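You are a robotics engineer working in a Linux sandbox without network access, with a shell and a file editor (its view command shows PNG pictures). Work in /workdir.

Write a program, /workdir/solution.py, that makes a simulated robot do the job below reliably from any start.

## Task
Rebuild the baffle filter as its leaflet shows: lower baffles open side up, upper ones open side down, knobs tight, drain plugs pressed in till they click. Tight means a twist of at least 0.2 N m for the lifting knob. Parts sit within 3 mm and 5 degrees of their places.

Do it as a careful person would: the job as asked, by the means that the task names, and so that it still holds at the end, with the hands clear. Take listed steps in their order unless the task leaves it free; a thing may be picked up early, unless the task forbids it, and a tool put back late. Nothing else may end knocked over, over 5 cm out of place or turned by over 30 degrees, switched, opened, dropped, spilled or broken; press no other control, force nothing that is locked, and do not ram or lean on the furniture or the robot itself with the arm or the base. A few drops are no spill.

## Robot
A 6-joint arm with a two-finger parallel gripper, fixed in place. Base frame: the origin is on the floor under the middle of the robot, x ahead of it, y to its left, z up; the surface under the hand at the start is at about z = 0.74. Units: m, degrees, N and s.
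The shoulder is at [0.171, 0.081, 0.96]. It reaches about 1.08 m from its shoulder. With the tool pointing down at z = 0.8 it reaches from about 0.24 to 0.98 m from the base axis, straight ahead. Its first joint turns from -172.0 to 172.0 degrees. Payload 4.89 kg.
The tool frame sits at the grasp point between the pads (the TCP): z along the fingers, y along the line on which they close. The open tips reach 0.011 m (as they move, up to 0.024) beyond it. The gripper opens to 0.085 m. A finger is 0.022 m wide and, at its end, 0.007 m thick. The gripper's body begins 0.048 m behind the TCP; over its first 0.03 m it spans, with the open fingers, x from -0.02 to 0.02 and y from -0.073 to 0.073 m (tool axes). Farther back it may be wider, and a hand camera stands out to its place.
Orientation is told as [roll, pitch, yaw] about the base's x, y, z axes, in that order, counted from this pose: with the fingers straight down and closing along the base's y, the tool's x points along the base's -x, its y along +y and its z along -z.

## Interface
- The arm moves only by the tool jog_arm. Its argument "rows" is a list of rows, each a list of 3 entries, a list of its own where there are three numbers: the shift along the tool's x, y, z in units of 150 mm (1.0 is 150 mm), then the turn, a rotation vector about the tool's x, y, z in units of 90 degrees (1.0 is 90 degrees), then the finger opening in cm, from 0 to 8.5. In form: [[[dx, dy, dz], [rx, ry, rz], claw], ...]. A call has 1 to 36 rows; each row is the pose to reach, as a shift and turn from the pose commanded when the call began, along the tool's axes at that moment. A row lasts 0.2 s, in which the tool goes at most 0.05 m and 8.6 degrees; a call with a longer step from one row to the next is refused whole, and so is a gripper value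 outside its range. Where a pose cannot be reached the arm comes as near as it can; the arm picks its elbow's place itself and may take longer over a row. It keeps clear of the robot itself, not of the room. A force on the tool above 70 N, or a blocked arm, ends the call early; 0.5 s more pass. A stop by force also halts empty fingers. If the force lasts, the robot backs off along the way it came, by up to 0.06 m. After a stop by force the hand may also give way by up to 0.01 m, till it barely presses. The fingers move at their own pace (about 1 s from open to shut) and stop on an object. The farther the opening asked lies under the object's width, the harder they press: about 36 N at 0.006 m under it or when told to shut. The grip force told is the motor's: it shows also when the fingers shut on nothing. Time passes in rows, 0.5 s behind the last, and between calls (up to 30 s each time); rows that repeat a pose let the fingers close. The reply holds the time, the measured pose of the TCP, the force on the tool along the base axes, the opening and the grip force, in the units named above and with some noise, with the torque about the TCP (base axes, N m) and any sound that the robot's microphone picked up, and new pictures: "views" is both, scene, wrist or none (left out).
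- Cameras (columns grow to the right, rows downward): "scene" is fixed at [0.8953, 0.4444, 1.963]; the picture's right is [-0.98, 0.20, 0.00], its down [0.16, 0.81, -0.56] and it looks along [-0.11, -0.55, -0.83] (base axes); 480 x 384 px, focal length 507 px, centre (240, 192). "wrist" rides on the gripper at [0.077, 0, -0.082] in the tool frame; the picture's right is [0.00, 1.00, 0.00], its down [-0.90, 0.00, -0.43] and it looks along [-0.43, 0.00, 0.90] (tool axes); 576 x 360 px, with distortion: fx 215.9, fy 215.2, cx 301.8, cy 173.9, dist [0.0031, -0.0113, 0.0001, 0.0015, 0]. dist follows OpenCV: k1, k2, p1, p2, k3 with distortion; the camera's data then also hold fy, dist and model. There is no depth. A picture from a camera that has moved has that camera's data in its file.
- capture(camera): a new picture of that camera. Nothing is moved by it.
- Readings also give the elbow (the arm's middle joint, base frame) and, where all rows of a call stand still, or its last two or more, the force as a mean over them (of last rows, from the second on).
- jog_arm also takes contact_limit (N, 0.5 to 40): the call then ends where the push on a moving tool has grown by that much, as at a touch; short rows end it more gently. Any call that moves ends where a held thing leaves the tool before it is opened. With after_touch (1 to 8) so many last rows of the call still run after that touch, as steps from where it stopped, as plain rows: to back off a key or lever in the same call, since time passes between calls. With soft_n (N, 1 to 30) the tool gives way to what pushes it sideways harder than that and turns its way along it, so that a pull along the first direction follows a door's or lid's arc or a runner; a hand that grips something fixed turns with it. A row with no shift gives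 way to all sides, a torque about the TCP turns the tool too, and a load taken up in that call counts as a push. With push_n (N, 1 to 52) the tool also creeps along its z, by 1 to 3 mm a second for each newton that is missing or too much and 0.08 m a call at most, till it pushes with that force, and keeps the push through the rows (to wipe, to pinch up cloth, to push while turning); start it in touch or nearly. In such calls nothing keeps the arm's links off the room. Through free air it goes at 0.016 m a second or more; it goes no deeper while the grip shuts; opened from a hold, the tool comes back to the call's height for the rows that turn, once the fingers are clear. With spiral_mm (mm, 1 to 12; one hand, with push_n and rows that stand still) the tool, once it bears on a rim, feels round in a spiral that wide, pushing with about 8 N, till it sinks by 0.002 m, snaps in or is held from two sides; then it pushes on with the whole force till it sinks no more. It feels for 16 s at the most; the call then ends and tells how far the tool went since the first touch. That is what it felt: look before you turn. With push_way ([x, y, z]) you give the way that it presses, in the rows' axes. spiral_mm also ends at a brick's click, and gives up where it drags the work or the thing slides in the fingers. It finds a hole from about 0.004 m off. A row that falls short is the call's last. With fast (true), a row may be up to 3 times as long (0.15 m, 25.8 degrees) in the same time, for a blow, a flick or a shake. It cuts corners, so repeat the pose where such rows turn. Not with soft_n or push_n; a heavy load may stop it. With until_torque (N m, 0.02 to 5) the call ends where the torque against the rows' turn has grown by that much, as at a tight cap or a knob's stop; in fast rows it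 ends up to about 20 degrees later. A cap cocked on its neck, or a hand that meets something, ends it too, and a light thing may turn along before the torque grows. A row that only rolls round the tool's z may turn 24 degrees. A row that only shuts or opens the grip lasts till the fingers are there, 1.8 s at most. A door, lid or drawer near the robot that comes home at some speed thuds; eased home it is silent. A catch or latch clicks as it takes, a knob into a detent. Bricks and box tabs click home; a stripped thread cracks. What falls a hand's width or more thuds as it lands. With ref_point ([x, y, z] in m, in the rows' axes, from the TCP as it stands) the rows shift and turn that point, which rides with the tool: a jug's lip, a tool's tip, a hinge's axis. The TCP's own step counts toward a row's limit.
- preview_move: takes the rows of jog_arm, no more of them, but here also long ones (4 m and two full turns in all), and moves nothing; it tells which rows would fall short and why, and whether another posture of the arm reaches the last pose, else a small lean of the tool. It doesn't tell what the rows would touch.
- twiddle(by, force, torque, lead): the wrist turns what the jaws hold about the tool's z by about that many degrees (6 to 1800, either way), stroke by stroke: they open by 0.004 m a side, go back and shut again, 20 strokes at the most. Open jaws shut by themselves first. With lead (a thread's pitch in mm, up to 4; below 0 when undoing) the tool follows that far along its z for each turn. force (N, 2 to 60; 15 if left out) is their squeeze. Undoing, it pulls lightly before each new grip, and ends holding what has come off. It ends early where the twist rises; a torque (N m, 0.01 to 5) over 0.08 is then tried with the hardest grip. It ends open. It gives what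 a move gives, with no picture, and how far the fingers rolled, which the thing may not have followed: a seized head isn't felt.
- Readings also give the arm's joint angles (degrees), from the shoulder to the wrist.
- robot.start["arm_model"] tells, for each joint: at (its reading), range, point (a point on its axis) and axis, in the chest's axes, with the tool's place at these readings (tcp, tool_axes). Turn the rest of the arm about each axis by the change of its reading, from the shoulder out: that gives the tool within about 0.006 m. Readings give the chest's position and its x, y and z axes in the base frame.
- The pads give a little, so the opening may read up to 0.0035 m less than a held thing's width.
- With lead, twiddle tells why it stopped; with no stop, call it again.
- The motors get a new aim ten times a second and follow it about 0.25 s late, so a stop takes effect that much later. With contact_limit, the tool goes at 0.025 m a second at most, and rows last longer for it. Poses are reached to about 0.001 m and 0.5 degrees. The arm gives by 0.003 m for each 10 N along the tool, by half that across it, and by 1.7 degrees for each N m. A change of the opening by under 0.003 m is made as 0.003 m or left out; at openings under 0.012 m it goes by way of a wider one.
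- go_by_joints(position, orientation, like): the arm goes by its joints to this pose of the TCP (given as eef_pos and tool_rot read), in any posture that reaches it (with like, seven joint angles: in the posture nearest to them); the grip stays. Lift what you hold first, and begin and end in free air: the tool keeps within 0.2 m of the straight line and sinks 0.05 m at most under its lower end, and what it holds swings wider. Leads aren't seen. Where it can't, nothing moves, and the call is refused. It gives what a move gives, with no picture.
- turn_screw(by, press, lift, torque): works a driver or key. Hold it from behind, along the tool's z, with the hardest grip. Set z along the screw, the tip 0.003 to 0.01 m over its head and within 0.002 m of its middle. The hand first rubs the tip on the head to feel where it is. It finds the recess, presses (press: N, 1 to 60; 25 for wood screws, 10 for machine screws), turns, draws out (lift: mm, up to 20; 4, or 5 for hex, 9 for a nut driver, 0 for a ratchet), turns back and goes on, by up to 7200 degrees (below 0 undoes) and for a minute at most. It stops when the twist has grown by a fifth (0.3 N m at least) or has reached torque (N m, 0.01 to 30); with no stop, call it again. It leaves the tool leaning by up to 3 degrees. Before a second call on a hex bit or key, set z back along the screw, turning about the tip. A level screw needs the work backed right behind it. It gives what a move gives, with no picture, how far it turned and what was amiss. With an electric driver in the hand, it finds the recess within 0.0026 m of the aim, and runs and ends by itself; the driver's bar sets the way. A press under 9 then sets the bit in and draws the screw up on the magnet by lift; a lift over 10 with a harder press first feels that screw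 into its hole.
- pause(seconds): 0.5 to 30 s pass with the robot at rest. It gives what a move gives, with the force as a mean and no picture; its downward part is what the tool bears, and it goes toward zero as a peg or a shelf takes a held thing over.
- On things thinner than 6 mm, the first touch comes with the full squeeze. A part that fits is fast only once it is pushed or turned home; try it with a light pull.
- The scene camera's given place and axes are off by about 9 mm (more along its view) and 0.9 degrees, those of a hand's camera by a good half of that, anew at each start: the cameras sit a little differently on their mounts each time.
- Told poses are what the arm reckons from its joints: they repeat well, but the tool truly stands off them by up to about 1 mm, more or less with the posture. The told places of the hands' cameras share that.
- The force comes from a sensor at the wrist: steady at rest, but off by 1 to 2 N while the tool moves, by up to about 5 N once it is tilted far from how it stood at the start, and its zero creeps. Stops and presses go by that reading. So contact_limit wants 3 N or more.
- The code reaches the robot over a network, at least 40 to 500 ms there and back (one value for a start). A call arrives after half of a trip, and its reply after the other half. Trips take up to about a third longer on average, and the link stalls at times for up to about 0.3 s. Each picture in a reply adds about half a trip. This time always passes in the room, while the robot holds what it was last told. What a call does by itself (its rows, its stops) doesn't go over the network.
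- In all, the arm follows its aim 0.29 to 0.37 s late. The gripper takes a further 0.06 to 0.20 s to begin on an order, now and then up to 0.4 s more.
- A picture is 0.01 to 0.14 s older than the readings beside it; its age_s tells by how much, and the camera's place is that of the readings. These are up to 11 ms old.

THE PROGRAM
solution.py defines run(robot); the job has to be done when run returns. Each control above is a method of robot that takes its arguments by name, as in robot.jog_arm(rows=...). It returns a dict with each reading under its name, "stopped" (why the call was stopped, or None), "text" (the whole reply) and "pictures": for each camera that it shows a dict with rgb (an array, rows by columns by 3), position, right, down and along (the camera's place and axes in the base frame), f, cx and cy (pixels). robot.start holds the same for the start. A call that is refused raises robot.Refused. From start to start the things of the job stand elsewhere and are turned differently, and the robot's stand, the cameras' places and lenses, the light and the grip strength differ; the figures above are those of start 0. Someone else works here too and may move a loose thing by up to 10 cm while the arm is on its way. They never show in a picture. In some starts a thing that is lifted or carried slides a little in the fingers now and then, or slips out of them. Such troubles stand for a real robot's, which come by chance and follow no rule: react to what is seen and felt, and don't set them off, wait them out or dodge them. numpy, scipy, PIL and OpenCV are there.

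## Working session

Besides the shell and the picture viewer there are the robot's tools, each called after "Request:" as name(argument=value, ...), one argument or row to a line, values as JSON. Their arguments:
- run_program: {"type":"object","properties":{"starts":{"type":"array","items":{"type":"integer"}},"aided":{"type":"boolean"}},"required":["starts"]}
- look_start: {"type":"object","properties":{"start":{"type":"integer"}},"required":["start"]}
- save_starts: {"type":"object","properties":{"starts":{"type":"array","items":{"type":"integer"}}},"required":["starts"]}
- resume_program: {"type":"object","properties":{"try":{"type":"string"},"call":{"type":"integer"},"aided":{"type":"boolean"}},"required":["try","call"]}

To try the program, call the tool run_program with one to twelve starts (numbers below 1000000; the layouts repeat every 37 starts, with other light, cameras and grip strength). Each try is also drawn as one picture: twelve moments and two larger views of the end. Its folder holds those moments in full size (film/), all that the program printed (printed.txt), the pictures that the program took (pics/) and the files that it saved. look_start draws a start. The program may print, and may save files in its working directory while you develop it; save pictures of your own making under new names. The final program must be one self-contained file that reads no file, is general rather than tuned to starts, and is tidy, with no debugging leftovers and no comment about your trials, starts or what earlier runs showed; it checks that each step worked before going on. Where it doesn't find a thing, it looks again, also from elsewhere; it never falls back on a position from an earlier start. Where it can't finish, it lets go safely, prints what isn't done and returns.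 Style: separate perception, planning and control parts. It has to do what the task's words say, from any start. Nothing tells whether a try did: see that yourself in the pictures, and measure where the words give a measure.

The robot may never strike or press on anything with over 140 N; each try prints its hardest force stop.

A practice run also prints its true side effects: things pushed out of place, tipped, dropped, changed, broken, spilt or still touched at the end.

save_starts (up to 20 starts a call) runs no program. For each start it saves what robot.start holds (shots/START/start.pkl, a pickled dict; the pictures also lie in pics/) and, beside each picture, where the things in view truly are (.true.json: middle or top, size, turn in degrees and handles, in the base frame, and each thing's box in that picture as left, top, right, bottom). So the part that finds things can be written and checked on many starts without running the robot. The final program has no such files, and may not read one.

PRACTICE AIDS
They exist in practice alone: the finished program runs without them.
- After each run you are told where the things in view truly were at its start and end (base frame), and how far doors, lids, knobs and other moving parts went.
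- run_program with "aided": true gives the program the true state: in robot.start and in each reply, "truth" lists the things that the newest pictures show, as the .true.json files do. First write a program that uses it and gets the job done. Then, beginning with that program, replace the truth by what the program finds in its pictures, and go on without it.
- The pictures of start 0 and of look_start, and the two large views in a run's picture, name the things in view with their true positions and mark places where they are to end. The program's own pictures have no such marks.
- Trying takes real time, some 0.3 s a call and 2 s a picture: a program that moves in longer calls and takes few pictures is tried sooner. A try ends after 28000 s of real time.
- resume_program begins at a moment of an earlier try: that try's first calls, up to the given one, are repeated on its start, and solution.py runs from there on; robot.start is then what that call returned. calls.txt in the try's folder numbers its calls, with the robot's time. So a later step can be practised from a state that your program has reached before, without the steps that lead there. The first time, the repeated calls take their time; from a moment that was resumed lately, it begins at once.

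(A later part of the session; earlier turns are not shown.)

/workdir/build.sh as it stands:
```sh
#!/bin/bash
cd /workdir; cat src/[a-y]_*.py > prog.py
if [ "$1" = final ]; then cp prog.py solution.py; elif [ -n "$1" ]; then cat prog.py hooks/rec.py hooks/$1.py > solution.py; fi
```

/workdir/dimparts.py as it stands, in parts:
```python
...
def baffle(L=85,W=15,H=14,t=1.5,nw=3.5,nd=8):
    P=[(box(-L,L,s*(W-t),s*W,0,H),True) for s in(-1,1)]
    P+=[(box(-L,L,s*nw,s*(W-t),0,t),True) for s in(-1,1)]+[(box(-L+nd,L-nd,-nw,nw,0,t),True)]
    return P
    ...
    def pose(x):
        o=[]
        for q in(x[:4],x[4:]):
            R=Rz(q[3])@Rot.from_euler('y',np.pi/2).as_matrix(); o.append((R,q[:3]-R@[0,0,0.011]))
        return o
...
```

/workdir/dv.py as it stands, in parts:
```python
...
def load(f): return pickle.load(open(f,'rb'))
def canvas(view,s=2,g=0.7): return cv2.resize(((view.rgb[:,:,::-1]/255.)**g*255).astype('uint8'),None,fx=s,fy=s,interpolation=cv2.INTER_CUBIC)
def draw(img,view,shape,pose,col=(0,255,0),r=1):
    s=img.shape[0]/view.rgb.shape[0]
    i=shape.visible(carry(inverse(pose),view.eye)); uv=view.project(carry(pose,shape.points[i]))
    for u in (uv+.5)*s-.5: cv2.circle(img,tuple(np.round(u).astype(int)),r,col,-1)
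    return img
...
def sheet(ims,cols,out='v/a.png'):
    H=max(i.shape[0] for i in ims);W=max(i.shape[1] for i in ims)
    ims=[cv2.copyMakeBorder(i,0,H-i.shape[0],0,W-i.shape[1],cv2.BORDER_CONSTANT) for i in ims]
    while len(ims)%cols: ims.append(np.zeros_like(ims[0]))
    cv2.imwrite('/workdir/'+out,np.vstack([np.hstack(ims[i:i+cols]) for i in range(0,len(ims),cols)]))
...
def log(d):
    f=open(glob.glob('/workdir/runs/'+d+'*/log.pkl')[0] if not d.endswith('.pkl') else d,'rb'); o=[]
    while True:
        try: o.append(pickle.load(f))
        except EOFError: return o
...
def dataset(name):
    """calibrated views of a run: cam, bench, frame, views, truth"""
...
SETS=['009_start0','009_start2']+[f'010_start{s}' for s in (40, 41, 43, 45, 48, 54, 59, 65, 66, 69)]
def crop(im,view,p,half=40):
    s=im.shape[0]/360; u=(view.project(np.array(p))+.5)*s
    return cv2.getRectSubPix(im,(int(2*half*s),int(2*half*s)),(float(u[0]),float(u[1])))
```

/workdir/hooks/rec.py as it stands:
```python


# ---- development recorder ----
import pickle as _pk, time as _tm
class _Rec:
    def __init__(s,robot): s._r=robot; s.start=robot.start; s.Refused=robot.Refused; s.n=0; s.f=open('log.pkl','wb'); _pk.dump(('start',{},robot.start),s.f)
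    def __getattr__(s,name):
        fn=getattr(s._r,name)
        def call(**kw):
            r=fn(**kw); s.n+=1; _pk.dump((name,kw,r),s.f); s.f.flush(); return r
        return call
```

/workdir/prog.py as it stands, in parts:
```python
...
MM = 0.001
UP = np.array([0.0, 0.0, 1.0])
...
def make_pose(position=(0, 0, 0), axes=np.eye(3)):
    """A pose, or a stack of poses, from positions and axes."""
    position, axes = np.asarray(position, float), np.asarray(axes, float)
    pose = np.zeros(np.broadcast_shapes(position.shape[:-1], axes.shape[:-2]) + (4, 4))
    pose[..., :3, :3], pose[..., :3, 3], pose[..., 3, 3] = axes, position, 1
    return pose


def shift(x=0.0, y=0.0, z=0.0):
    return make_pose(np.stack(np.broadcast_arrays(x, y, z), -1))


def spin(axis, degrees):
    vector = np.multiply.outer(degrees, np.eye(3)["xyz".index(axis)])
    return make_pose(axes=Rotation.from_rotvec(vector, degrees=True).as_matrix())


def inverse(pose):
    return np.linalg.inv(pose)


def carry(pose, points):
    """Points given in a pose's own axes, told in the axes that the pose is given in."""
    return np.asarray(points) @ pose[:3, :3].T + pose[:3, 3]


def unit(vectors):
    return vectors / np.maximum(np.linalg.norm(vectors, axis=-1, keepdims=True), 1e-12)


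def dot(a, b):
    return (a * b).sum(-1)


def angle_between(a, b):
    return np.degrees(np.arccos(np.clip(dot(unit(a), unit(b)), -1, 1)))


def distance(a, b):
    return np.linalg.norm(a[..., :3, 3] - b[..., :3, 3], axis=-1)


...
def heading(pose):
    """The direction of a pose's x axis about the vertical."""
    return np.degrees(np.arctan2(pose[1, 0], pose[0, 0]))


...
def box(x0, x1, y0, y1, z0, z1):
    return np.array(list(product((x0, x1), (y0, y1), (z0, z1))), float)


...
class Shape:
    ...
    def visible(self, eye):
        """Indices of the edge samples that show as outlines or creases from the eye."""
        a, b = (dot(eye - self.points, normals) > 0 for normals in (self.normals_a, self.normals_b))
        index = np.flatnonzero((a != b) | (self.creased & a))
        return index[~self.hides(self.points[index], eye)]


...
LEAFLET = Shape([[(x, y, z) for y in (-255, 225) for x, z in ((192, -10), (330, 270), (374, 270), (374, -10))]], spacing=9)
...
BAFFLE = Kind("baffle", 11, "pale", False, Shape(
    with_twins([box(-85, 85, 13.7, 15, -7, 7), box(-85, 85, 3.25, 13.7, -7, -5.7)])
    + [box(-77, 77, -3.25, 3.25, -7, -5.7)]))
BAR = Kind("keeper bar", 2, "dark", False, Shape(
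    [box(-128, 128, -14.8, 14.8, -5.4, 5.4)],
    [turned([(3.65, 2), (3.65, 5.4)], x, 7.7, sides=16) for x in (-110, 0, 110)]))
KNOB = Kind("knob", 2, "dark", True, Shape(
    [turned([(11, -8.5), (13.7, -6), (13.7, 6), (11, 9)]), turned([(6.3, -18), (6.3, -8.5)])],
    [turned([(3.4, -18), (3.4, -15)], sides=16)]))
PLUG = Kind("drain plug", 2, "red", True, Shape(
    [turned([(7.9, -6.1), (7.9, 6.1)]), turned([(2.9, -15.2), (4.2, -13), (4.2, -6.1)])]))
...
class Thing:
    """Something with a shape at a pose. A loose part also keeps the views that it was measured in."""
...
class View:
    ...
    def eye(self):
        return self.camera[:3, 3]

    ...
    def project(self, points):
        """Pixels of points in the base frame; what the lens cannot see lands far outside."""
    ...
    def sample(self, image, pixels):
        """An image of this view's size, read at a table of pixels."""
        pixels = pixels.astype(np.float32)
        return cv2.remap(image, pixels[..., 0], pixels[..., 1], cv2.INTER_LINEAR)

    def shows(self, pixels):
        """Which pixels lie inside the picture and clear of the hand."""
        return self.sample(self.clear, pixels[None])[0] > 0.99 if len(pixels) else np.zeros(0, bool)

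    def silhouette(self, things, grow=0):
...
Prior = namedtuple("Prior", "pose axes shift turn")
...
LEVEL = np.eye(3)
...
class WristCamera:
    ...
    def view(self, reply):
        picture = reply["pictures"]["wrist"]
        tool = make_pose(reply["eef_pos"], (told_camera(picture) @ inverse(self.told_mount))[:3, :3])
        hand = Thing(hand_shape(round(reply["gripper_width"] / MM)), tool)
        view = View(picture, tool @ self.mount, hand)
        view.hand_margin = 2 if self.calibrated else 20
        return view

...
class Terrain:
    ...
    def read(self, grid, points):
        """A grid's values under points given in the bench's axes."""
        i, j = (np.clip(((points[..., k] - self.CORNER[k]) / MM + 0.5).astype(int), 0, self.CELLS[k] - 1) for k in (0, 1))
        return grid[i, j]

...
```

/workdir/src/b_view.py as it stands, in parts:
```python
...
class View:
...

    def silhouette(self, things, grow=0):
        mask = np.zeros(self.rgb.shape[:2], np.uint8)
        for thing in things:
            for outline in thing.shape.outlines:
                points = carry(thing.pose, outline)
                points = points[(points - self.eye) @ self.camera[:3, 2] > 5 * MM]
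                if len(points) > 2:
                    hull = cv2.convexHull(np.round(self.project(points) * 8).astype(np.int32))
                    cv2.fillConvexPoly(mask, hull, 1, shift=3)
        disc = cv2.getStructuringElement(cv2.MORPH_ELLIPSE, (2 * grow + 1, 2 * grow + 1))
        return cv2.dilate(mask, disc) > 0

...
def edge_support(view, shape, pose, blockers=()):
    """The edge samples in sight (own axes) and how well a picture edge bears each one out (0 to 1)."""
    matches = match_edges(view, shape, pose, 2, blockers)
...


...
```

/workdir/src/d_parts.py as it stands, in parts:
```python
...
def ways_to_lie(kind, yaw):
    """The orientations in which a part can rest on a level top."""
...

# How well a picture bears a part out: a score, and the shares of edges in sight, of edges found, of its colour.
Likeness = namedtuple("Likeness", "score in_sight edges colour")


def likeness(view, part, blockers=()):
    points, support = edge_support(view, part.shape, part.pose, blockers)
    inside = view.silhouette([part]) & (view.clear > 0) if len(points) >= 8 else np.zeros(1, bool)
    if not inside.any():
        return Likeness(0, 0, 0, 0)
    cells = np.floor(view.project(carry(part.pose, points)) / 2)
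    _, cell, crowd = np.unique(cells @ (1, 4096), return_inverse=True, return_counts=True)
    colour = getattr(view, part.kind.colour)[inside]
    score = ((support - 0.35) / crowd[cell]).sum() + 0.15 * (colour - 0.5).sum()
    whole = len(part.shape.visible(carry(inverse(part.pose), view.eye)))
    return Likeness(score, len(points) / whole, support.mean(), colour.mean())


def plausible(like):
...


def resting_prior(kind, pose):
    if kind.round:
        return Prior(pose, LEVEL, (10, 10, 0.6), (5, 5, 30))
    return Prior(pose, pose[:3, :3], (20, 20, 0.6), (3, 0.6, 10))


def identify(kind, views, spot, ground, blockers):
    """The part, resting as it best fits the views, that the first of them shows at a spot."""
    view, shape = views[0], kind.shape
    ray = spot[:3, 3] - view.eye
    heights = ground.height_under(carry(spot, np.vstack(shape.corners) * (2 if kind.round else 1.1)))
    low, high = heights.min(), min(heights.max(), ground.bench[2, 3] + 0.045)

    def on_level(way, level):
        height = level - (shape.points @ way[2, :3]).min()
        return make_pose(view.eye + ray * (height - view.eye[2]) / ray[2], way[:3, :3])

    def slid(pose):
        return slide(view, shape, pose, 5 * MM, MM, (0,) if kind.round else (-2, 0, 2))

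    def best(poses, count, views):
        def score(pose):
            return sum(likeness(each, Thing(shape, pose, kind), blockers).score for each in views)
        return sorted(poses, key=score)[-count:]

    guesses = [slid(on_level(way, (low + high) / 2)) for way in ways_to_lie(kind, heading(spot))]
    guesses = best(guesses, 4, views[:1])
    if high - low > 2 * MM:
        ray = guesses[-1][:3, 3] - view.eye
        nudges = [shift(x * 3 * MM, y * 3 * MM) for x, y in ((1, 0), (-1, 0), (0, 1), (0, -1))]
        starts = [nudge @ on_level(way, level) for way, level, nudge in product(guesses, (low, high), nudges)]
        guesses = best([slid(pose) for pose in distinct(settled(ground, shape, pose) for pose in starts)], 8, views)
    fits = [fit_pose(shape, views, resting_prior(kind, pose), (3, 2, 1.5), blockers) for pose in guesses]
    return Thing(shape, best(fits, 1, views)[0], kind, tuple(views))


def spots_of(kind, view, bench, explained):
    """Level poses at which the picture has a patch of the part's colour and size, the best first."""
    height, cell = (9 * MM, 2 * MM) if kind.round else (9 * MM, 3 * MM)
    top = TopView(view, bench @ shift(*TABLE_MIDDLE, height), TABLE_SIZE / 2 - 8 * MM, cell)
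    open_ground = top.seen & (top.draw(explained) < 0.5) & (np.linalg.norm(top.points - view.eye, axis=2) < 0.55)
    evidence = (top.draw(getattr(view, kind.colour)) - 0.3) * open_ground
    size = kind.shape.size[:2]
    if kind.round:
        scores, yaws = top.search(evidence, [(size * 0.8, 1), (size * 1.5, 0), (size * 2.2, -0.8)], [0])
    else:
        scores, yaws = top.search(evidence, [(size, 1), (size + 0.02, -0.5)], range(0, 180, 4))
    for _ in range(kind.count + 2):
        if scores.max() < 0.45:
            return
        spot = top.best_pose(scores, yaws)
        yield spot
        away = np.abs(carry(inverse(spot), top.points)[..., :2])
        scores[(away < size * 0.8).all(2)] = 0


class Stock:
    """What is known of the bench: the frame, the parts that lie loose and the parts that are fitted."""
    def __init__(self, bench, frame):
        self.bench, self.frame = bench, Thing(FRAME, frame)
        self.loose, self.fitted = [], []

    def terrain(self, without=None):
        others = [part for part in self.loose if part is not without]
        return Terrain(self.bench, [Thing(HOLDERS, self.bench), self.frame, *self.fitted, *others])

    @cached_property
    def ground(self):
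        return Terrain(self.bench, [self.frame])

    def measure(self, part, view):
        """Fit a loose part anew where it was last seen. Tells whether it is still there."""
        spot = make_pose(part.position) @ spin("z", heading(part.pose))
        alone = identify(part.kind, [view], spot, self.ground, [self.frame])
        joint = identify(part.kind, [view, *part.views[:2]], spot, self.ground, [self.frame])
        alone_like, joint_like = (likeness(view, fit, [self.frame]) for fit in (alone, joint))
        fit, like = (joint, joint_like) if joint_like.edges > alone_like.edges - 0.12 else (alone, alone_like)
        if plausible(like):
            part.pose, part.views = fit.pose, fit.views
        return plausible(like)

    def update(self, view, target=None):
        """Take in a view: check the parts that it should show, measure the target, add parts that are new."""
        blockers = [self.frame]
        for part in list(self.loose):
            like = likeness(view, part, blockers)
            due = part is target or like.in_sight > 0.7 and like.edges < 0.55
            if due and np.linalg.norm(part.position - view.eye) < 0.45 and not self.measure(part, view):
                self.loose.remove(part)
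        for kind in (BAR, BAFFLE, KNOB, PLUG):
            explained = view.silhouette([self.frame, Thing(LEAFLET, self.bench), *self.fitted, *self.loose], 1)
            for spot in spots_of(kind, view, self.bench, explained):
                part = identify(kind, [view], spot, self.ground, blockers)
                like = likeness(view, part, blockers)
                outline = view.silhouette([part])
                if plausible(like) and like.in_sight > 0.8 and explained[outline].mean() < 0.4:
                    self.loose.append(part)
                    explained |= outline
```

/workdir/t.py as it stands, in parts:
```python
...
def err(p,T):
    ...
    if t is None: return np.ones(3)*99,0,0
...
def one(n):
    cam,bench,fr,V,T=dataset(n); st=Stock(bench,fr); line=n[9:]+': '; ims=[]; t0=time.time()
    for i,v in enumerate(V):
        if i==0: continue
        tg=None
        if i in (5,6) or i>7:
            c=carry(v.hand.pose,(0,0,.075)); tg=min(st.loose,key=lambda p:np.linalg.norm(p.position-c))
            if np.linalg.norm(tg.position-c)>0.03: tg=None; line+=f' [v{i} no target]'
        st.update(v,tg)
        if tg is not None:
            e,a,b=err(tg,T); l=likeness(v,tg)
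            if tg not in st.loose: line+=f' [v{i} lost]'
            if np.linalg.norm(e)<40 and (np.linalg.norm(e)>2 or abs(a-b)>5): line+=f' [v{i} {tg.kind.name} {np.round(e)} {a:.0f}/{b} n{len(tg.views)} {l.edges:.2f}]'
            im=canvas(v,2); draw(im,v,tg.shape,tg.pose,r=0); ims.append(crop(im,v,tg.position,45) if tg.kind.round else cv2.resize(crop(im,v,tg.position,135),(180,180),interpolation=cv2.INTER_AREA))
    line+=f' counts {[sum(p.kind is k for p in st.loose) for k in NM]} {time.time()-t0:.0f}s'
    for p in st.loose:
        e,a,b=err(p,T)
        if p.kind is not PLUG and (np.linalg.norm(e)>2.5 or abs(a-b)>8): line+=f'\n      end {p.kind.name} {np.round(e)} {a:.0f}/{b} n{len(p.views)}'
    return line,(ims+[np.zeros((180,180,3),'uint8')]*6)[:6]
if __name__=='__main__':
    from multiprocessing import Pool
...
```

View /workdir/v/a.png

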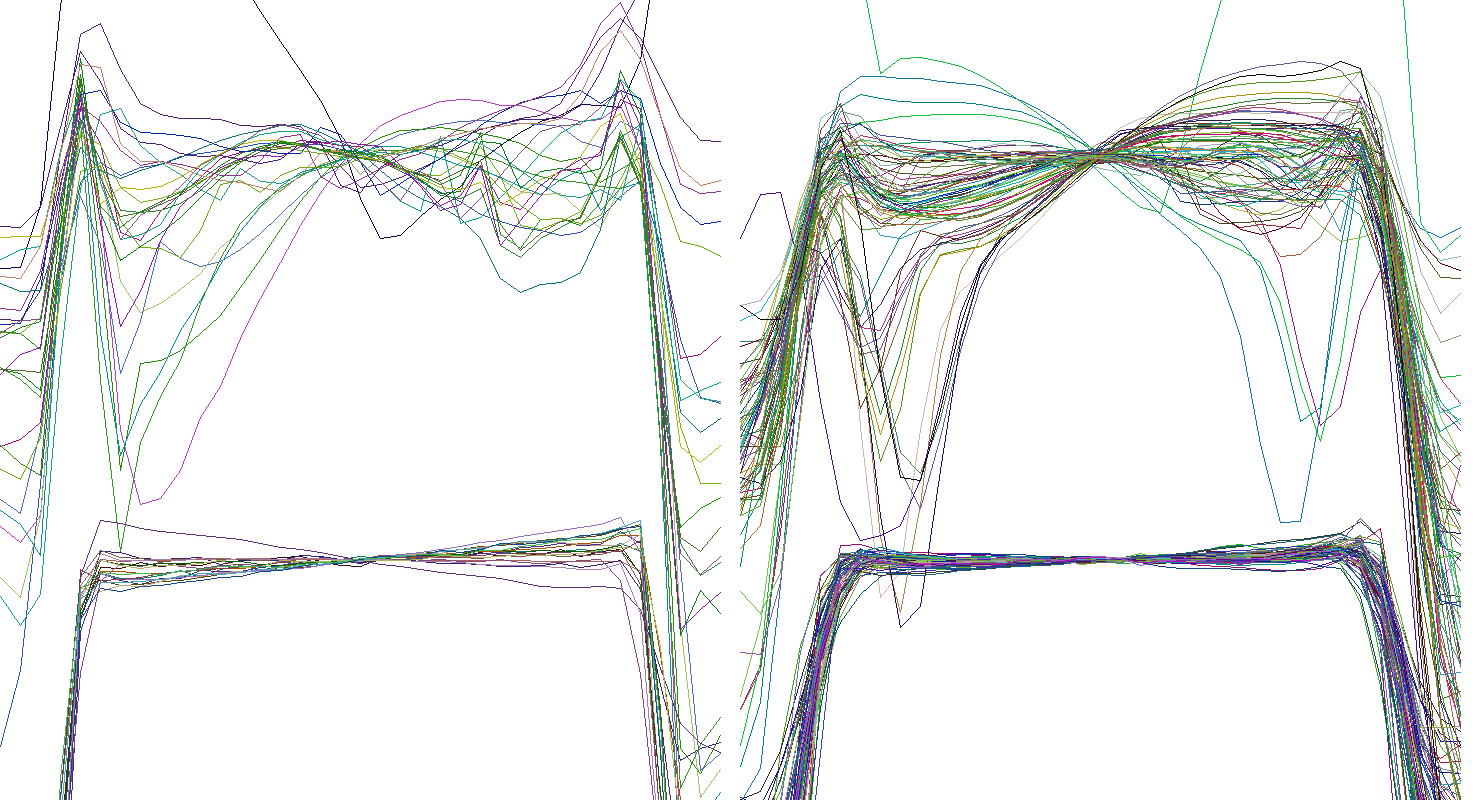

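```bash
cd /workdir; cat > t4.py <<'E'
from dv import *
rows=load('v/prof.pkl')
for h in (9,10,11,12):
  for tilt in (0,180):
    for near in (1,0):
        R=[r for r in rows if r[2]==tilt and (r[3]<0.33)==near]; y=np.arange(-h,h+1)
        u=np.array([np.std(r[5][18-h:19+h]-np.polyval(np.polyfit(y,r[5][18-h:19+h],1),y)) for r in R])*1000
        print(h,tilt,near,len(R),np.round(np.percentile(u,[0,3,10,50,90,97,100]),1))
E
python3 t4.py
```

```text
9 0 1 36 [ 19.   20.3  23.8  46.8  87.4 131.9 175.8]
9 0 0 64 [  6.4  11.6  13.9  20.2  42.8 114.5 152.4]
9 180 1 24 [0.8 1.  1.2 3.1 5.3 6.  6.4]
9 180 0 65 [0.8 0.9 1.1 2.3 3.9 5.2 6.3]
10 0 1 36 [ 22.5  23.   27.1  51.1 114.4 140.5 188.5]
10 0 0 64 [  6.2  13.4  15.7  25.4  68.  131.8 177.5]
10 180 1 24 [1.1 1.1 1.3 3.3 5.3 6.  6.5]
10 180 0 65 [0.8 0.9 1.7 2.5 4.  5.8 6.3]
11 0 1 36 [ 26.   26.7  32.1  56.2 119.9 149.1 196.3]
11 0 0 64 [  7.2  12.9  16.4  28.3  91.9 143.8 178.5]
11 180 1 24 [1.2 1.2 1.4 3.3 5.4 6.1 6.9]
11 180 0 65 [0.7 1.8 2.1 3.6 5.6 6.1 7.1]
12 0 1 36 [ 26.2  29.8  38.6  62.6 140.7 156.2 212.5]
12 0 0 64 [ 12.4  16.8  20.4  32.4 100.6 150.7 183.2]
12 180 1 24 [1.3 1.4 2.1 3.9 5.6 6.4 7.8]
12 180 0 65 [ 2.1  2.9  3.3  5.   7.   9.1 11.1]
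```

```bash
cd /workdir; python3 - <<'E'
p='/workdir/src/d_parts.py'; s=open(p).read()
s=s.replace('''def likeness(view, part, blockers=()):''','''def hollowness(view, baffle):
    """From -1 for a baffle whose top is shaded evenly from side to side, as its back is, to 1 for a trough."""
    x, y = np.meshgrid(np.linspace(-0.07, 0.07, 36), np.linspace(-0.01, 0.01, 21), indexing="ij")
    top = np.sign(baffle.pose[2, 2]) * baffle.shape.size[2] / 2
    pixels = view.project(carry(baffle.pose, np.dstack([x, y, np.full_like(x, top)])))
    pixels = pixels[view.shows(pixels.reshape(-1, 2)).reshape(x.shape).all(1)]
    if len(pixels) < 10:
        return 0.0
    profile = np.median(np.log(view.sample(view.rgb.astype(np.float32), pixels).mean(2) + 6), axis=0)
    unevenness = np.std(profile - np.polyval(np.polyfit(y[0], profile, 1), y[0]))
    return np.clip(np.log2(unevenness / 0.009 + 1e-6), -1, 1)


def likeness(view, part, blockers=()):''')
s=s.replace('''    whole = len(part.shape.visible''','''    if part.kind is BAFFLE:
        upward = part.pose[2, 2]
        score += 25 * hollowness(view, part) * np.sign(upward) if abs(upward) > 0.5 else -25
    whole = len(part.shape.visible''')
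open(p,'w').write(s)
E
./build.sh; cat > t4.py <<'E'
from dv import *
from t import err
for n in SETS[2:]:
    cam,bench,fr,V,T=dataset(n); st=Stock(bench,fr); o=''
    for i in (1,2,3):
        v=V[i]; ex=v.silhouette([st.frame,Thing(LEAFLET,bench)],1); o+=' |'
        for spot in spots_of(BAR,v,bench,ex):
            p=identify(BAR,[v],spot,st.ground,[st.frame]); l=likeness(v,p,[st.frame]); o+=f' ({np.linalg.norm(err(p,T)[0]):.0f} s{l.in_sight:.2f} e{l.edges:.2f} c{l.colour:.2f})'
    print(n[9:],o)
E
python3 t4.py
```

```text
40  | (1 s0.96 e0.80 c0.90) (1 s0.73 e0.83 c0.90) | (26 s0.70 e0.65 c0.83) (1 s0.90 e0.87 c0.90) | (0 s1.00 e0.78 c0.89) (1 s0.80 e0.84 c0.89)
41  | (1 s1.00 e0.77 c0.88) (1 s0.77 e0.81 c0.89) (545 s0.82 e0.25 c0.94) | (0 s0.89 e0.71 c0.85) (1 s0.63 e0.78 c0.83) | (1 s1.00 e0.76 c0.88) (1 s0.77 e0.83 c0.88) (536 s0.81 e0.27 c0.88)
43  | (1 s1.00 e0.88 c0.92) (1 s0.70 e0.87 c0.92) | (1 s0.86 e0.81 c0.88) (2 s0.78 e0.87 c0.88) | (1 s1.00 e0.90 c0.91) (1 s1.00 e0.88 c0.91)
45  | (0 s0.98 e0.90 c0.92) (1 s0.73 e0.93 c0.92) | (0 s0.90 e0.91 c0.90) (1 s0.68 e0.93 c0.89) | (1 s1.00 e0.90 c0.90) (1 s0.79 e0.93 c0.90)
48  | (3 s0.79 e0.78 c0.90) (2 s0.68 e0.81 c0.89) | (3 s0.75 e0.80 c0.85) (3 s0.82 e0.74 c0.89) | (3 s1.00 e0.78 c0.87) (2 s0.79 e0.83 c0.87)
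54  | (1 s0.97 e0.90 c0.93) (1 s0.96 e0.87 c0.93) | (1 s1.00 e0.87 c0.88) (21 s0.72 e0.66 c0.88) | (1 s1.00 e0.92 c0.90) (0 s0.89 e0.88 c0.91)
59  | (1 s1.00 e0.88 c0.90) (1 s0.78 e0.90 c0.90) | (30 s0.69 e0.68 c0.86) (1 s0.78 e0.84 c0.86) | (1 s0.87 e0.86 c0.89) (1 s0.84 e0.90 c0.87)
65  | (0 s0.82 e0.81 c0.92) (1 s1.00 e0.77 c0.92) | (3 s0.97 e0.79 c0.84) (8 s0.81 e0.66 c0.81) | (0 s1.00 e0.78 c0.89) (0 s0.79 e0.80 c0.90)
66  | (0 s0.99 e0.90 c0.90) (0 s1.00 e0.85 c0.89) | (0 s0.82 e0.84 c0.87) (1 s0.82 e0.80 c0.88) | (0 s1.00 e0.84 c0.89) (0 s0.69 e0.87 c0.89)
69  | (1 s0.90 e0.86 c0.92) (1 s0.75 e0.87 c0.90) | (1 s0.84 e0.81 c0.87) (1 s0.81 e0.87 c0.88) | (1 s0.98 e0.90 c0.91) (1 s1.00 e0.88 c0.91)
```

```bash
cd /workdir; python3 - <<'E'
p='/workdir/src/d_parts.py'; s=open(p).read()
s=s.replace('''    whole = len(part.shape.visible(carry(inverse(part.pose), view.eye)))
    return Likeness(score, len(points) / whole, support.mean(), colour.mean())''','''    return Likeness(score, support.mean(), colour.mean())''')
s=s.replace("return Likeness(0, 0, 0, 0)","return Likeness(0, 0, 0)")
s=s.replace('''# How well a picture bears a part out: a score, and the shares of edges in sight, of edges found, of its colour.
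Likeness = namedtuple("Likeness", "score in_sight edges colour")
''','''# How well a picture bears a part out: a score, the share of its edges found and the share of its colour.
Likeness = namedtuple("Likeness", "score edges colour")


def in_sight(view, part):
    """The share of a part that lies inside the picture and clear of the hand."""
    return view.shows(view.project(carry(part.pose, part.shape.points))).mean()


def sharpness(view, part):
    """Pixels for each millimetre of level ground at the part."""
    ray = view.eye - part.position
    return view.focal[0] * MM * ray[2] / dot(ray, ray)
''')
a=s.index('    def measure(self'); 
s=s[:a]+'''    def measure(self, part, view):
        """Fit a loose part anew where it was last seen. Tells whether it is still there."""
        spot = make_pose(part.position) @ spin("z", heading(part.pose))
        fits = [identify(part.kind, views, spot, self.ground, [self.frame]) for views in ([view], [view, *part.views[:2]])]
        alone, joint = (likeness(view, fit, [self.frame]) for fit in fits)
        fit, like = (fits[1], joint) if joint.edges > alone.edges - 0.15 else (fits[0], alone)
        if plausible(like):
            part.pose, part.views = fit.pose, fit.views
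        return plausible(like)

    def update(self, view, target=None):
        """Take in a view: check the parts that it should show, measure the target, add parts that are new."""
        blockers = [self.frame]
        for part in list(self.loose):
            sharper = sharpness(view, part) / max(sharpness(earlier, part) for earlier in part.views)
            due = in_sight(view, part) > 0.8 and sharper > 0.6 and (
                sharper > 1.15 or not plausible(likeness(view, part, blockers)))
            if (due or part is target) and not self.measure(part, view):
                self.loose.remove(part)
        explained = view.silhouette([self.frame, Thing(LEAFLET, self.bench), *self.fitted, *self.loose], 1)
        for kind in (BAR, BAFFLE, KNOB, PLUG):
            for spot in spots_of(kind, view, self.bench, explained):
                part = identify(kind, [view], spot, self.ground, blockers)
                outline = view.silhouette([part], 1)
                if plausible(likeness(view, part, blockers)) and explained[outline].mean() < 0.45:
                    explained = explained | outline
                    if in_sight(view, part) > 0.9 and sharpness(view, part) > 0.35:
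                        self.loose.append(part)
'''
open(p,'w').write(s)
E
./build.sh; export OMP_NUM_THREADS=1 OPENBLAS_NUM_THREADS=1; python3 t.py
```

```text
40:  counts [10, 1, 2, 2] 16s
      end baffle [ 1. -0.  0.] 9/0 n1
41:  [v6 no target] counts [9, 1, 2, 2] 13s
      end baffle [2. 0. 0.] 8/0 n1
      end baffle [  7.   1. -10.] 5/0 n1
43:  counts [8, 2, 2, 2] 16s
45:  [v8 no target] [v9 no target] counts [9, 1, 2, 2] 13s
48:  [v5 baffle [-2.  2.  1.] 11/9 n2 0.75] [v6 no target] [v8 no target] counts [8, 1, 4, 2] 16s
      end keeper bar [-1.  2. -0.] 1/0 n1
      end baffle [-3.  2.  0.] 2/0 n1
      end baffle [-1.  2.  0.] 6/0 n1
      end baffle [-1.  2.  0.] 9/0 n1
      end baffle [-2.  2.  1.] 11/9 n2
      end knob [-74. 297.   0.] 87/0 n1
      end knob [-68. 267.   1.] 91/0 n1
      end baffle [ 1.  5. -1.] 19/0 n1
54:  counts [9, 2, 2, 2] 14s
      end baffle [ 1. -1.  0.] 171/180 n1
59:  [v6 no target] counts [8, 1, 4, 2] 12s
      end knob [158. 252.   0.] 87/0 n1
      end baffle [ 1.  2. -0.] 0/0 n1
      end knob [-11.  78.   1.] 89/0 n1
65:  [v5 lost] [v5 baffle [  3.   4. -10.] 3/10 n1 0.29] [v6 no target] counts [9, 1, 2, 2] 14s
      end baffle [  1.  -7. -10.] 3/10 n1
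66:  [v6 baffle [ 1.  1. -8.] 1/8 n2 0.65] counts [10, 2, 2, 2] 13s
      end baffle [ 1. -0.  0.] 8/0 n1
      end baffle [ 1.  1. -8.] 1/8 n2
      end baffle [-1.  0.  0.] 172/180 n1
69:  [v6 lost] counts [8, 2, 2, 2] 16s
```

```bash
cd /workdir; python3 - <<'E'
p='/workdir/src/d_parts.py'; s=open(p).read()
s=s.replace('''def resting_prior(kind, pose):
    if kind.round:
        return Prior(pose, LEVEL, (10, 10, 0.6), (5, 5, 30))
    return Prior(pose, pose[:3, :3], (20, 20, 0.6), (3, 0.6, 10))
''','''def resting_prior(kind, pose, uneven):
    if kind.round:
        return Prior(pose, LEVEL, (10, 10, 0.6), (5, 5, 30) if uneven else (1.5, 1.5, 30))
    if uneven:
        return Prior(pose, pose[:3, :3], (20, 20, 0.5), (1, 0.4, 10))
    return Prior(pose, LEVEL, (20, 20, 0.1), (0.05, 0.05, 10))
''')
s=s.replace("carry(spot, np.vstack(shape.corners) * (2 if kind.round else 1.1))","carry(spot, shape.points * ((2, 2, 1) if kind.round else (1.1, 1.5, 1)))")
s=s.replace('''    if high - low > 2 * MM:
''','''    if uneven:
''').replace('''    low, high = heights.min(), min(heights.max(), ground.bench[2, 3] + 0.045)
''','''    low, high = heights.min(), min(heights.max(), ground.bench[2, 3] + 0.045)
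    uneven = high - low > 2 * MM
''').replace("resting_prior(kind, pose), (3, 2, 1.5)","resting_prior(kind, pose, uneven), (3, 2, 1.5)")
open(p,'w').write(s)
E
./build.sh; export OMP_NUM_THREADS=1 OPENBLAS_NUM_THREADS=1; sed -i "s/{a:.0f}\/{b} n{len(p.views)}'/{a:.0f}\/{b} n{len(p.views)} e{likeness(p.views[0],p).edges:.2f}'/" t.py; python3 t.py
```

```text
40:  counts [10, 1, 2, 2] 16s
41:  [v6 no target] counts [9, 1, 2, 2] 15s
      end baffle [ 8. -5. -6.] 20/0 n1 e0.47
43:  [v5 baffle [ 0.  1. -0.] 27/32 n2 0.69] counts [8, 2, 2, 2] 15s
45:  [v8 no target] [v9 no target] counts [9, 1, 2, 2] 12s
48:  [v5 baffle [-1.  2.  1.] 11/9 n2 0.76] [v6 no target] [v8 no target] counts [8, 1, 3, 2] 15s
      end keeper bar [-2.  3.  0.] 0/0 n1 e0.72
      end baffle [-3.  2.  0.] 0/0 n1 e0.49
      end baffle [-1.  2.  0.] 0/0 n1 e0.45
      end baffle [-2.  1.  0.] 0/0 n1 e0.63
      end baffle [-1.  2.  1.] 11/9 n2 e0.76
      end knob [-74. 297.   1.] 89/0 n1 e0.47
      end baffle [ 1.  5. -1.] 18/0 n1 e0.55
54:  counts [9, 2, 2, 2] 13s
      end baffle [ 5.  7. -0.] 1/180 n1 e0.50
59:  [v6 no target] counts [8, 1, 5, 2] 13s
      end knob [163. 251.   1.] 90/0 n1 e0.55
      end knob [149. 236.   1.] 91/0 n1 e0.45
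      end baffle [12. -7. -0.] 0/0 n1 e0.56
      end knob [-11.  78.   1.] 90/0 n1 e0.49
65:  [v6 no target] counts [9, 1, 2, 2] 14s
      end baffle [16. -8. -2.] 172/0 n1 e0.54
66:  counts [10, 2, 2, 2] 14s
69:  [v6 lost] counts [8, 2, 2, 2] 17s
```

View /workdir/v/a.png

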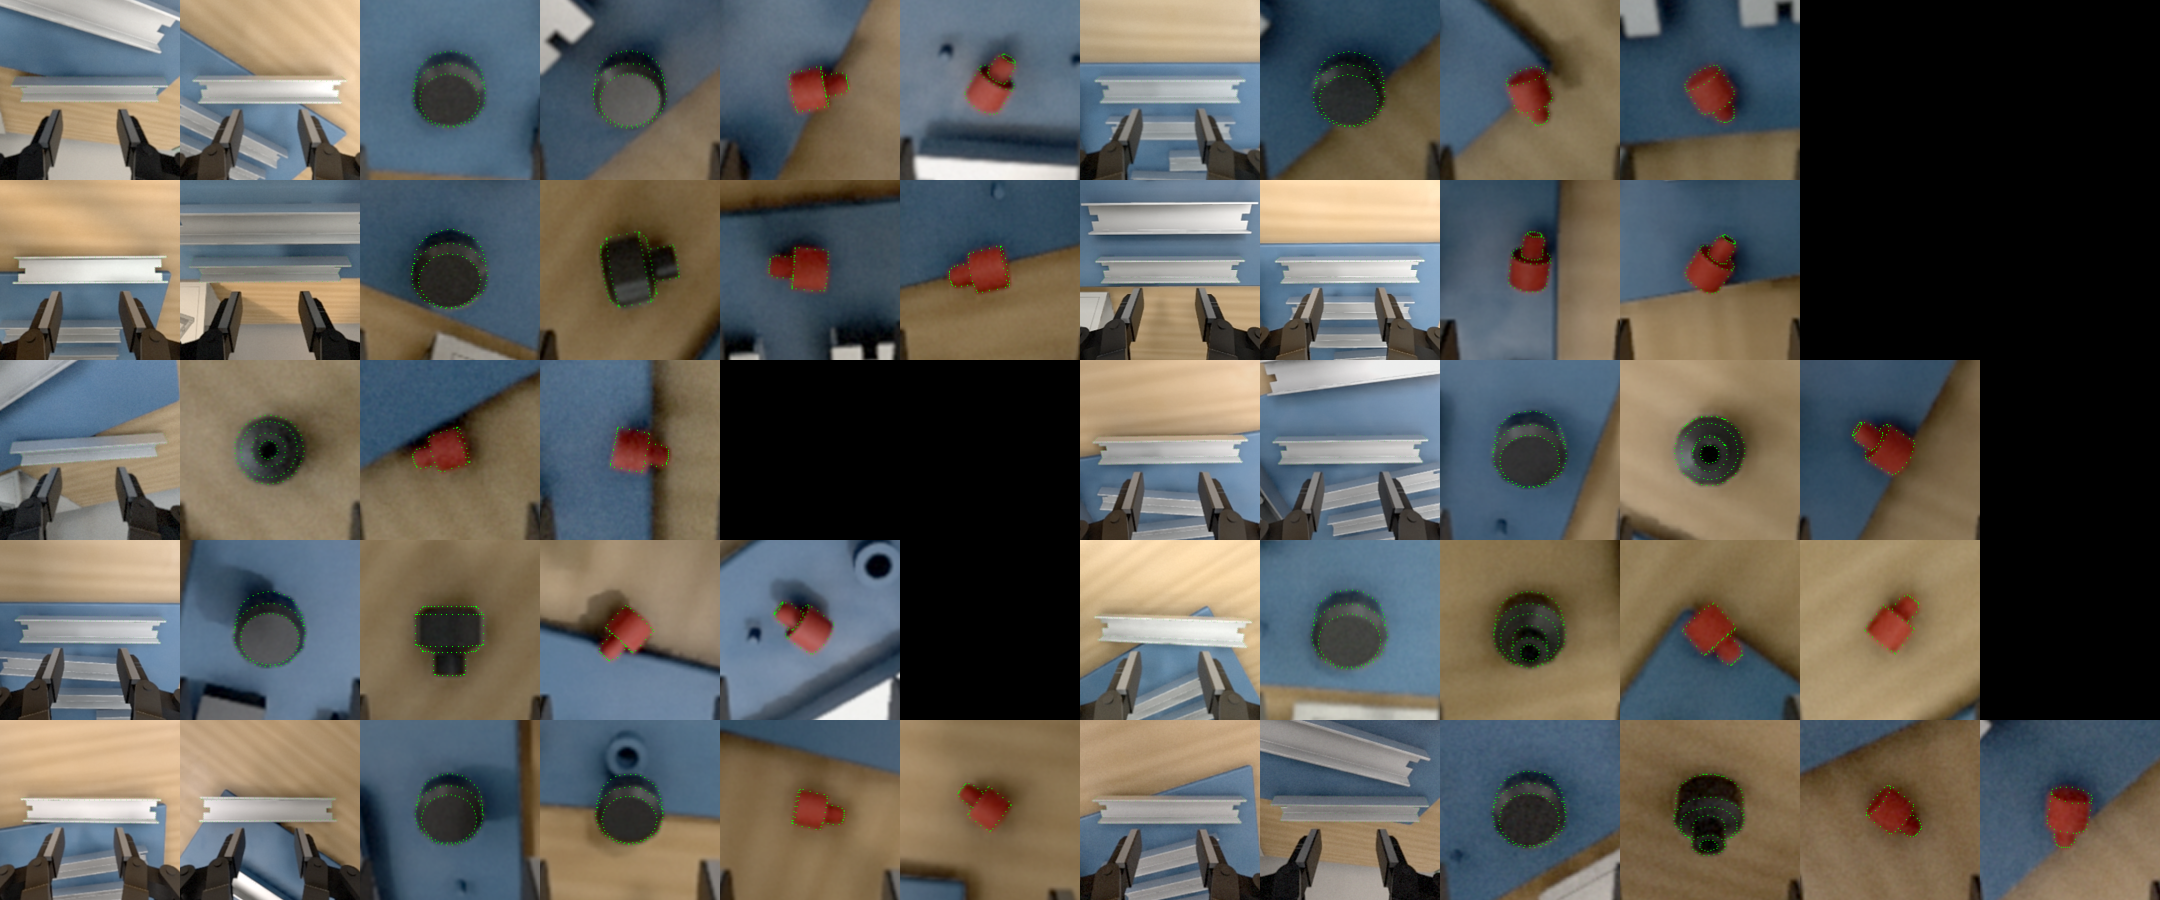

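```bash
cd /workdir; python3 - <<'E'
p='/workdir/src/d_parts.py'; s=open(p).read()
s=s.replace('''        height = level - (shape.points @ way[2, :3]).min()
        return make_pose(view.eye + ray * (height - view.eye[2]) / ray[2], way[:3, :3])
''','''        height = level - (shape.points @ way[2, :3]).min()
        return make_pose(view.eye + ray * (height - view.eye[2]) / ray[2], way[:3, :3])
''')
s=s.replace('''    guesses = [slid(on_level(way, (low + high) / 2)) for way in ways_to_lie(kind, heading(spot))]
''','''    guesses = [on_level(way, (low + high) / 2) for way in ways_to_lie(kind, heading(spot))]
    if not kind.round:
        toward = unit(ray * (1, 1, 0)) * -np.tan(np.radians(angle_between(ray, -UP))) * shape.size[2] / 2
        guesses += [shift(*toward) @ guess for guess in guesses]
    guesses = [slid(guess) for guess in guesses]
''')
open(p,'w').write(s)
E
./build.sh; cat > t4.py <<'E'
from dv import *
from t import err
def one(n):
    cam,bench,fr,V,T=dataset(n); st=Stock(bench,fr); o=[]
    for i,v in enumerate(V):
        ex=v.silhouette([st.frame,Thing(LEAFLET,bench)],1); spots=list(spots_of(BAFFLE,v,bench,ex))
        for t in T:
            if t['name']!='baffle': continue
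            tp=Thing(BAFFLE.shape,make_pose(t['centre'])@spin('z',t['yaw']+90)@spin('x',180*(t['tilt']>90)),BAFFLE)
            if in_sight(v,tp)<0.93 or sharpness(v,tp)<0.35: continue
            sp=min(spots,key=lambda s:distance(s,tp.pose),default=None); ob=angle_between(v.eye-tp.position,UP)
            if sp is None or distance(sp,tp.pose)>0.04: o.append((n,i,ob,None,None,t,None)); continue
            p=identify(BAFFLE,[v],sp,st.ground,[st.frame]); l=likeness(v,p,[st.frame]); e,a,b=err(p,T)
            im=None
            if np.linalg.norm(e)>3.6 or abs(a-b)>8 or not plausible(l):
                im=canvas(v,2); draw(im,v,p.shape,p.pose,r=0); im=crop(im,v,p.position,90); cv2.putText(im,f'{n[9:]} v{i} {a:.0f}/{b} {np.round(e)} e{l.edges:.2f} c{l.colour:.2f}',(3,14),0,.45,(0,0,255),1)
            o.append((n,i,ob,l,(e,a,b),t,im))
    return o
if __name__=='__main__':
    from multiprocessing import Pool
    cv2.setNumThreads(1); R=sum(Pool(2).map(one,SETS),[])
    print(len(R),'no spot',[(r[0][9:],r[1],round(r[2])) for r in R if r[3] is None])
    bad=[r for r in R if r[6] is not None]; print('bad',len(bad),[round(r[2]) for r in bad])
    good=[r for r in R if r[3] and r[6] is None]; print('edges',np.percentile([r[3].edges for r in good],[0,5,25,50]),'colour',np.percentile([r[3].colour for r in good],[0,5,25,50]))
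    if bad: sheet([r[6] for r in bad][:15],5)
E
export OMP_NUM_THREADS=1 OPENBLAS_NUM_THREADS=1; python3 t4.py
```

```text
154 no spot []
bad 11 [33, 27, 35, 51, 25, 28, 29, 50, 50, 52, 50]
edges [0.4536 0.5187 0.641  0.7021] colour [0.7174 0.8246 0.9111 0.9652]
```

View /workdir/v/a.png

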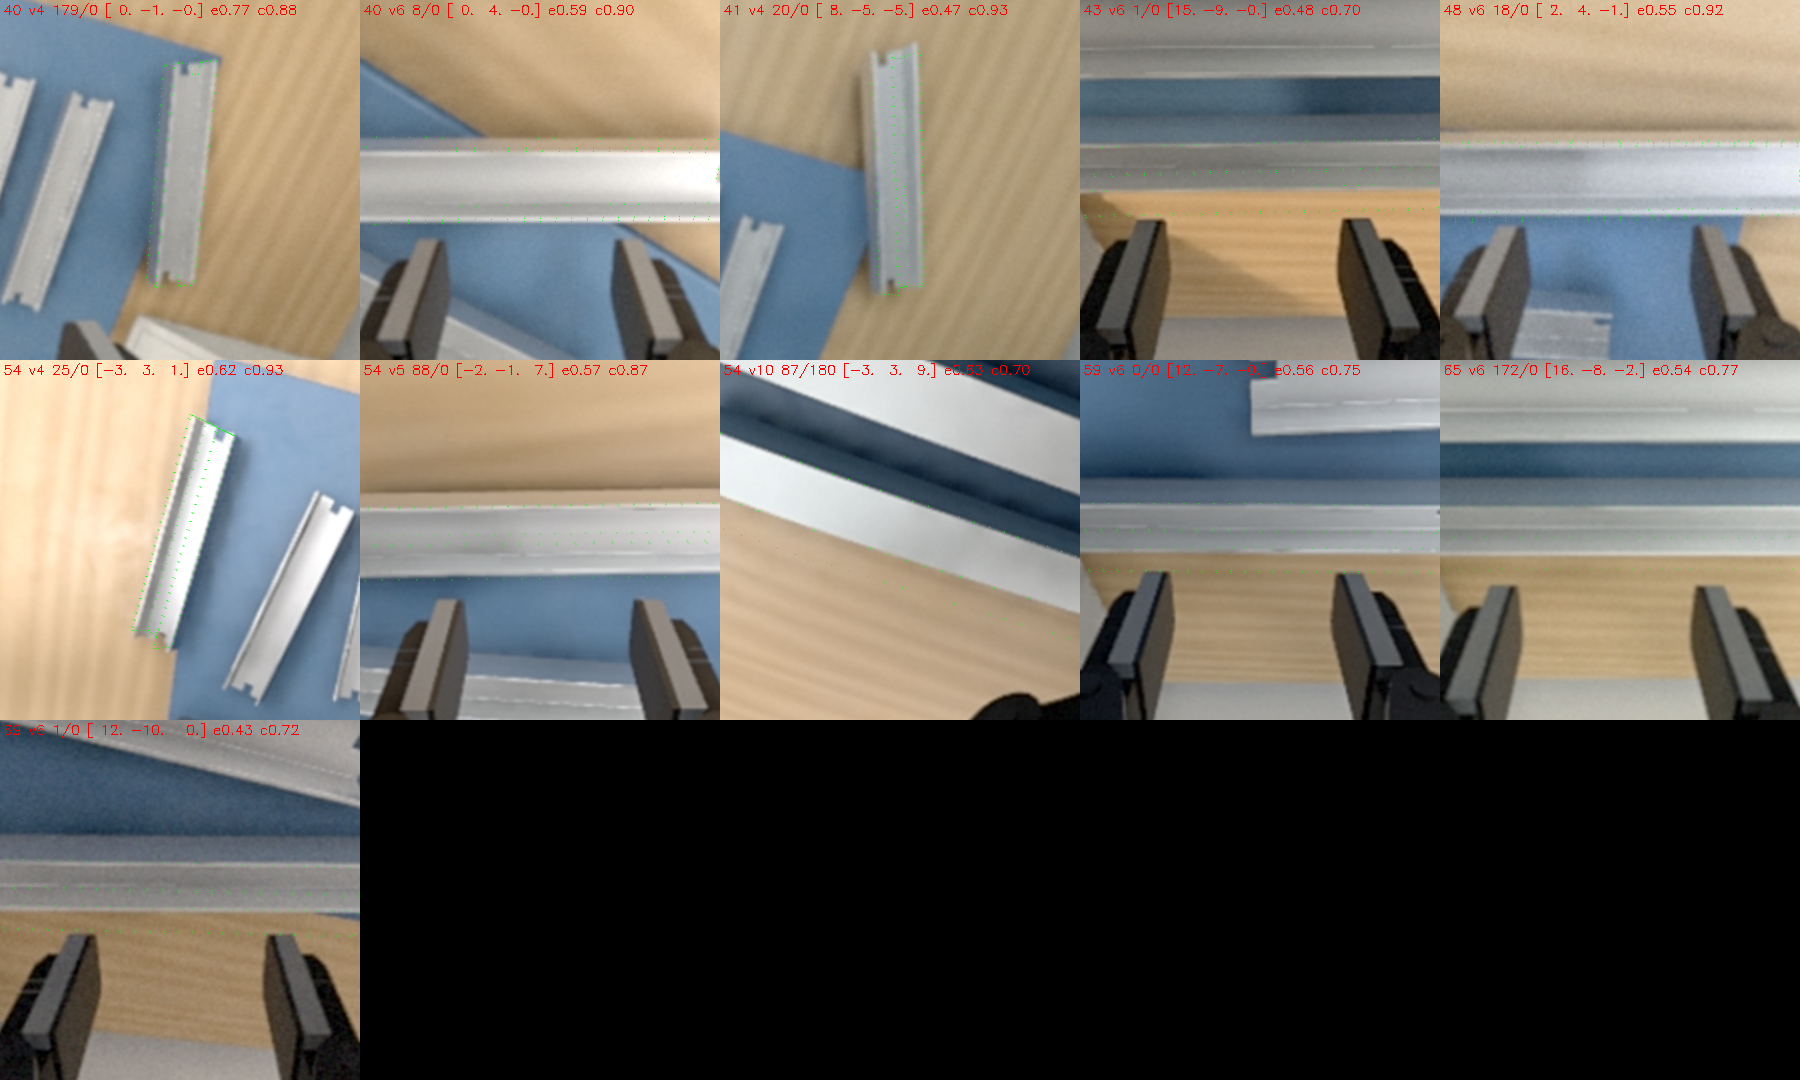

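```bash
cd /workdir; python3 - <<'E'
p='/workdir/src/b_view.py'; s=open(p).read()
a=s.index('    def silhouette('); b=s.index('    @cached_property\n    def clear')
s=s[:a]+'''    def cover(self, solids, grow=0):
        """The mask of convex solids, each given by points on it."""
        mask = np.zeros(self.rgb.shape[:2], np.uint8)
        for points in solids:
            points = points[(points - self.eye) @ self.camera[:3, 2] > 5 * MM]
            if len(points) > 2:
                hull = cv2.convexHull(np.round(self.project(points) * 8).astype(np.int32))
                cv2.fillConvexPoly(mask, hull, 1, shift=3)
        disc = cv2.getStructuringElement(cv2.MORPH_ELLIPSE, (2 * grow + 1, 2 * grow + 1))
        return cv2.dilate(mask, disc) > 0

    def silhouette(self, things, grow=0):
        return self.cover([carry(thing.pose, outline) for thing in things for outline in thing.shape.outlines], grow)

'''+s[b:]
open(p,'w').write(s)
p='/workdir/src/d_parts.py'; s=open(p).read()
s=s.replace('''def likeness(view, part, blockers=()):
    points, support = edge_support(view, part.shape, part.pose, blockers)
    inside = view.silhouette([part]) & (view.clear > 0) if len(points) >= 8 else np.zeros(1, bool)
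    if not inside.any():''','''def coloured_area(view, part):
    """Where a picture should have the part's own colour; the sides of long parts mirror the ground."""
    if part.kind.round:
        return view.silhouette([part])
    corners = carry(part.pose, box(-0.5, 0.5, -0.5, 0.5, -0.5, 0.5) * part.shape.size)
    upward = part.pose[:3, 1 + np.abs(part.pose[2, 1:3]).argmax()]
    return view.cover([corners[(corners - part.position) @ upward * upward[2] > 0]])


def likeness(view, part, blockers=()):
    points, support = edge_support(view, part.shape, part.pose, blockers)
    inside = coloured_area(view, part) & (view.clear > 0)
    if len(points) < 8 or not inside.any():''')
s=s.replace('''        height = level - (shape.points @ way[2, :3]).min()
        return make_pose(view.eye + ray * (height - view.eye[2]) / ray[2], way[:3, :3])
''','''        heights = shape.points @ way[2, :3]
        shown = 0 if kind.round else heights.max()
        along = (level - heights.min() + shown - view.eye[2]) / ray[2]
        return make_pose(view.eye + ray * along - UP * shown, way[:3, :3])
''')
s=s.replace('''    guesses = [on_level(way, (low + high) / 2) for way in ways_to_lie(kind, heading(spot))]
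    if not kind.round:
        toward = unit(ray * (1, 1, 0)) * -np.tan(np.radians(angle_between(ray, -UP))) * shape.size[2] / 2
        guesses += [shift(*toward) @ guess for guess in guesses]
    guesses = [slid(guess) for guess in guesses]
    guesses = best(guesses, 4, views[:1])
''','''    guesses = best([slid(on_level(way, (low + high) / 2)) for way in ways_to_lie(kind, heading(spot))], 4, views[:1])
''')
s=s.replace("        ray = guesses[-1][:3, 3] - view.eye\n","")
s=s.replace('''starts = [nudge @ on_level(way, level) for way, level, nudge in product(guesses, (low, high), nudges)]''',
'''starts = [nudge @ shift(*ray * (level - (low + high) / 2) / ray[2]) @ guess
                  for guess, level, nudge in product(guesses, (low, high), nudges)]''')
s=s.replace("spot = make_pose(part.position) @ spin(\"z\", heading(part.pose))","""top = 0 if part.kind.round else part.shape.size[2] / 2
        spot = make_pose(part.position + UP * top) @ spin("z", heading(part.pose))""")
s=s.replace("height, cell = (9 * MM, 2 * MM) if kind.round else (9 * MM, 3 * MM)","height, cell = (9 * MM, 2 * MM) if kind.round else (12 * MM, 3 * MM)")
open(p,'w').write(s)
E
./build.sh; export OMP_NUM_THREADS=1 OPENBLAS_NUM_THREADS=1; python3 t4.py; python3 t.py
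```

```text
154 no spot []
bad 4 [33, 35, 24, 50]
edges [0.4522 0.5186 0.6417 0.7072] colour [0.879  0.9089 0.9469 0.9683]
40:  [v6 lost] counts [10, 1, 2, 2] 15s
41:  [v6 no target] counts [9, 1, 2, 2] 13s
      end baffle [ 8. -5. -6.] 20/0 n1 e0.48
43:  [v5 baffle [ 0.  1. -0.] 25/32 n2 0.68] counts [8, 2, 2, 2] 15s
45:  [v8 no target] [v9 no target] counts [9, 1, 2, 2] 12s
48:  [v5 baffle [-1.  2.  1.] 11/9 n2 0.76] [v6 no target] [v8 no target] counts [8, 1, 3, 2] 14s
      end keeper bar [-2.  3.  0.] 0/0 n1 e0.72
      end baffle [-3.  2.  0.] 0/0 n1 e0.50
      end baffle [-2.  1.  0.] 0/0 n1 e0.62
      end baffle [-1.  2.  0.] 0/0 n1 e0.45
      end baffle [-1.  2.  1.] 11/9 n2 e0.76
      end knob [-74. 297.   1.] 89/0 n1 e0.47
      end baffle [-1.  3.  0.] 5/0 n1 e0.66
54:  counts [10, 2, 2, 2] 12s
59:  [v6 no target] counts [8, 1, 5, 2] 12s
      end knob [163. 251.   1.] 90/0 n1 e0.55
      end knob [149. 236.   1.] 91/0 n1 e0.45
      end knob [-11.  78.   1.] 90/0 n1 e0.49
65:  [v6 no target] counts [9, 1, 2, 2] 14s
66:  counts [10, 2, 2, 2] 14s
69:  [v6 lost] counts [8, 2, 2, 2] 16s
```

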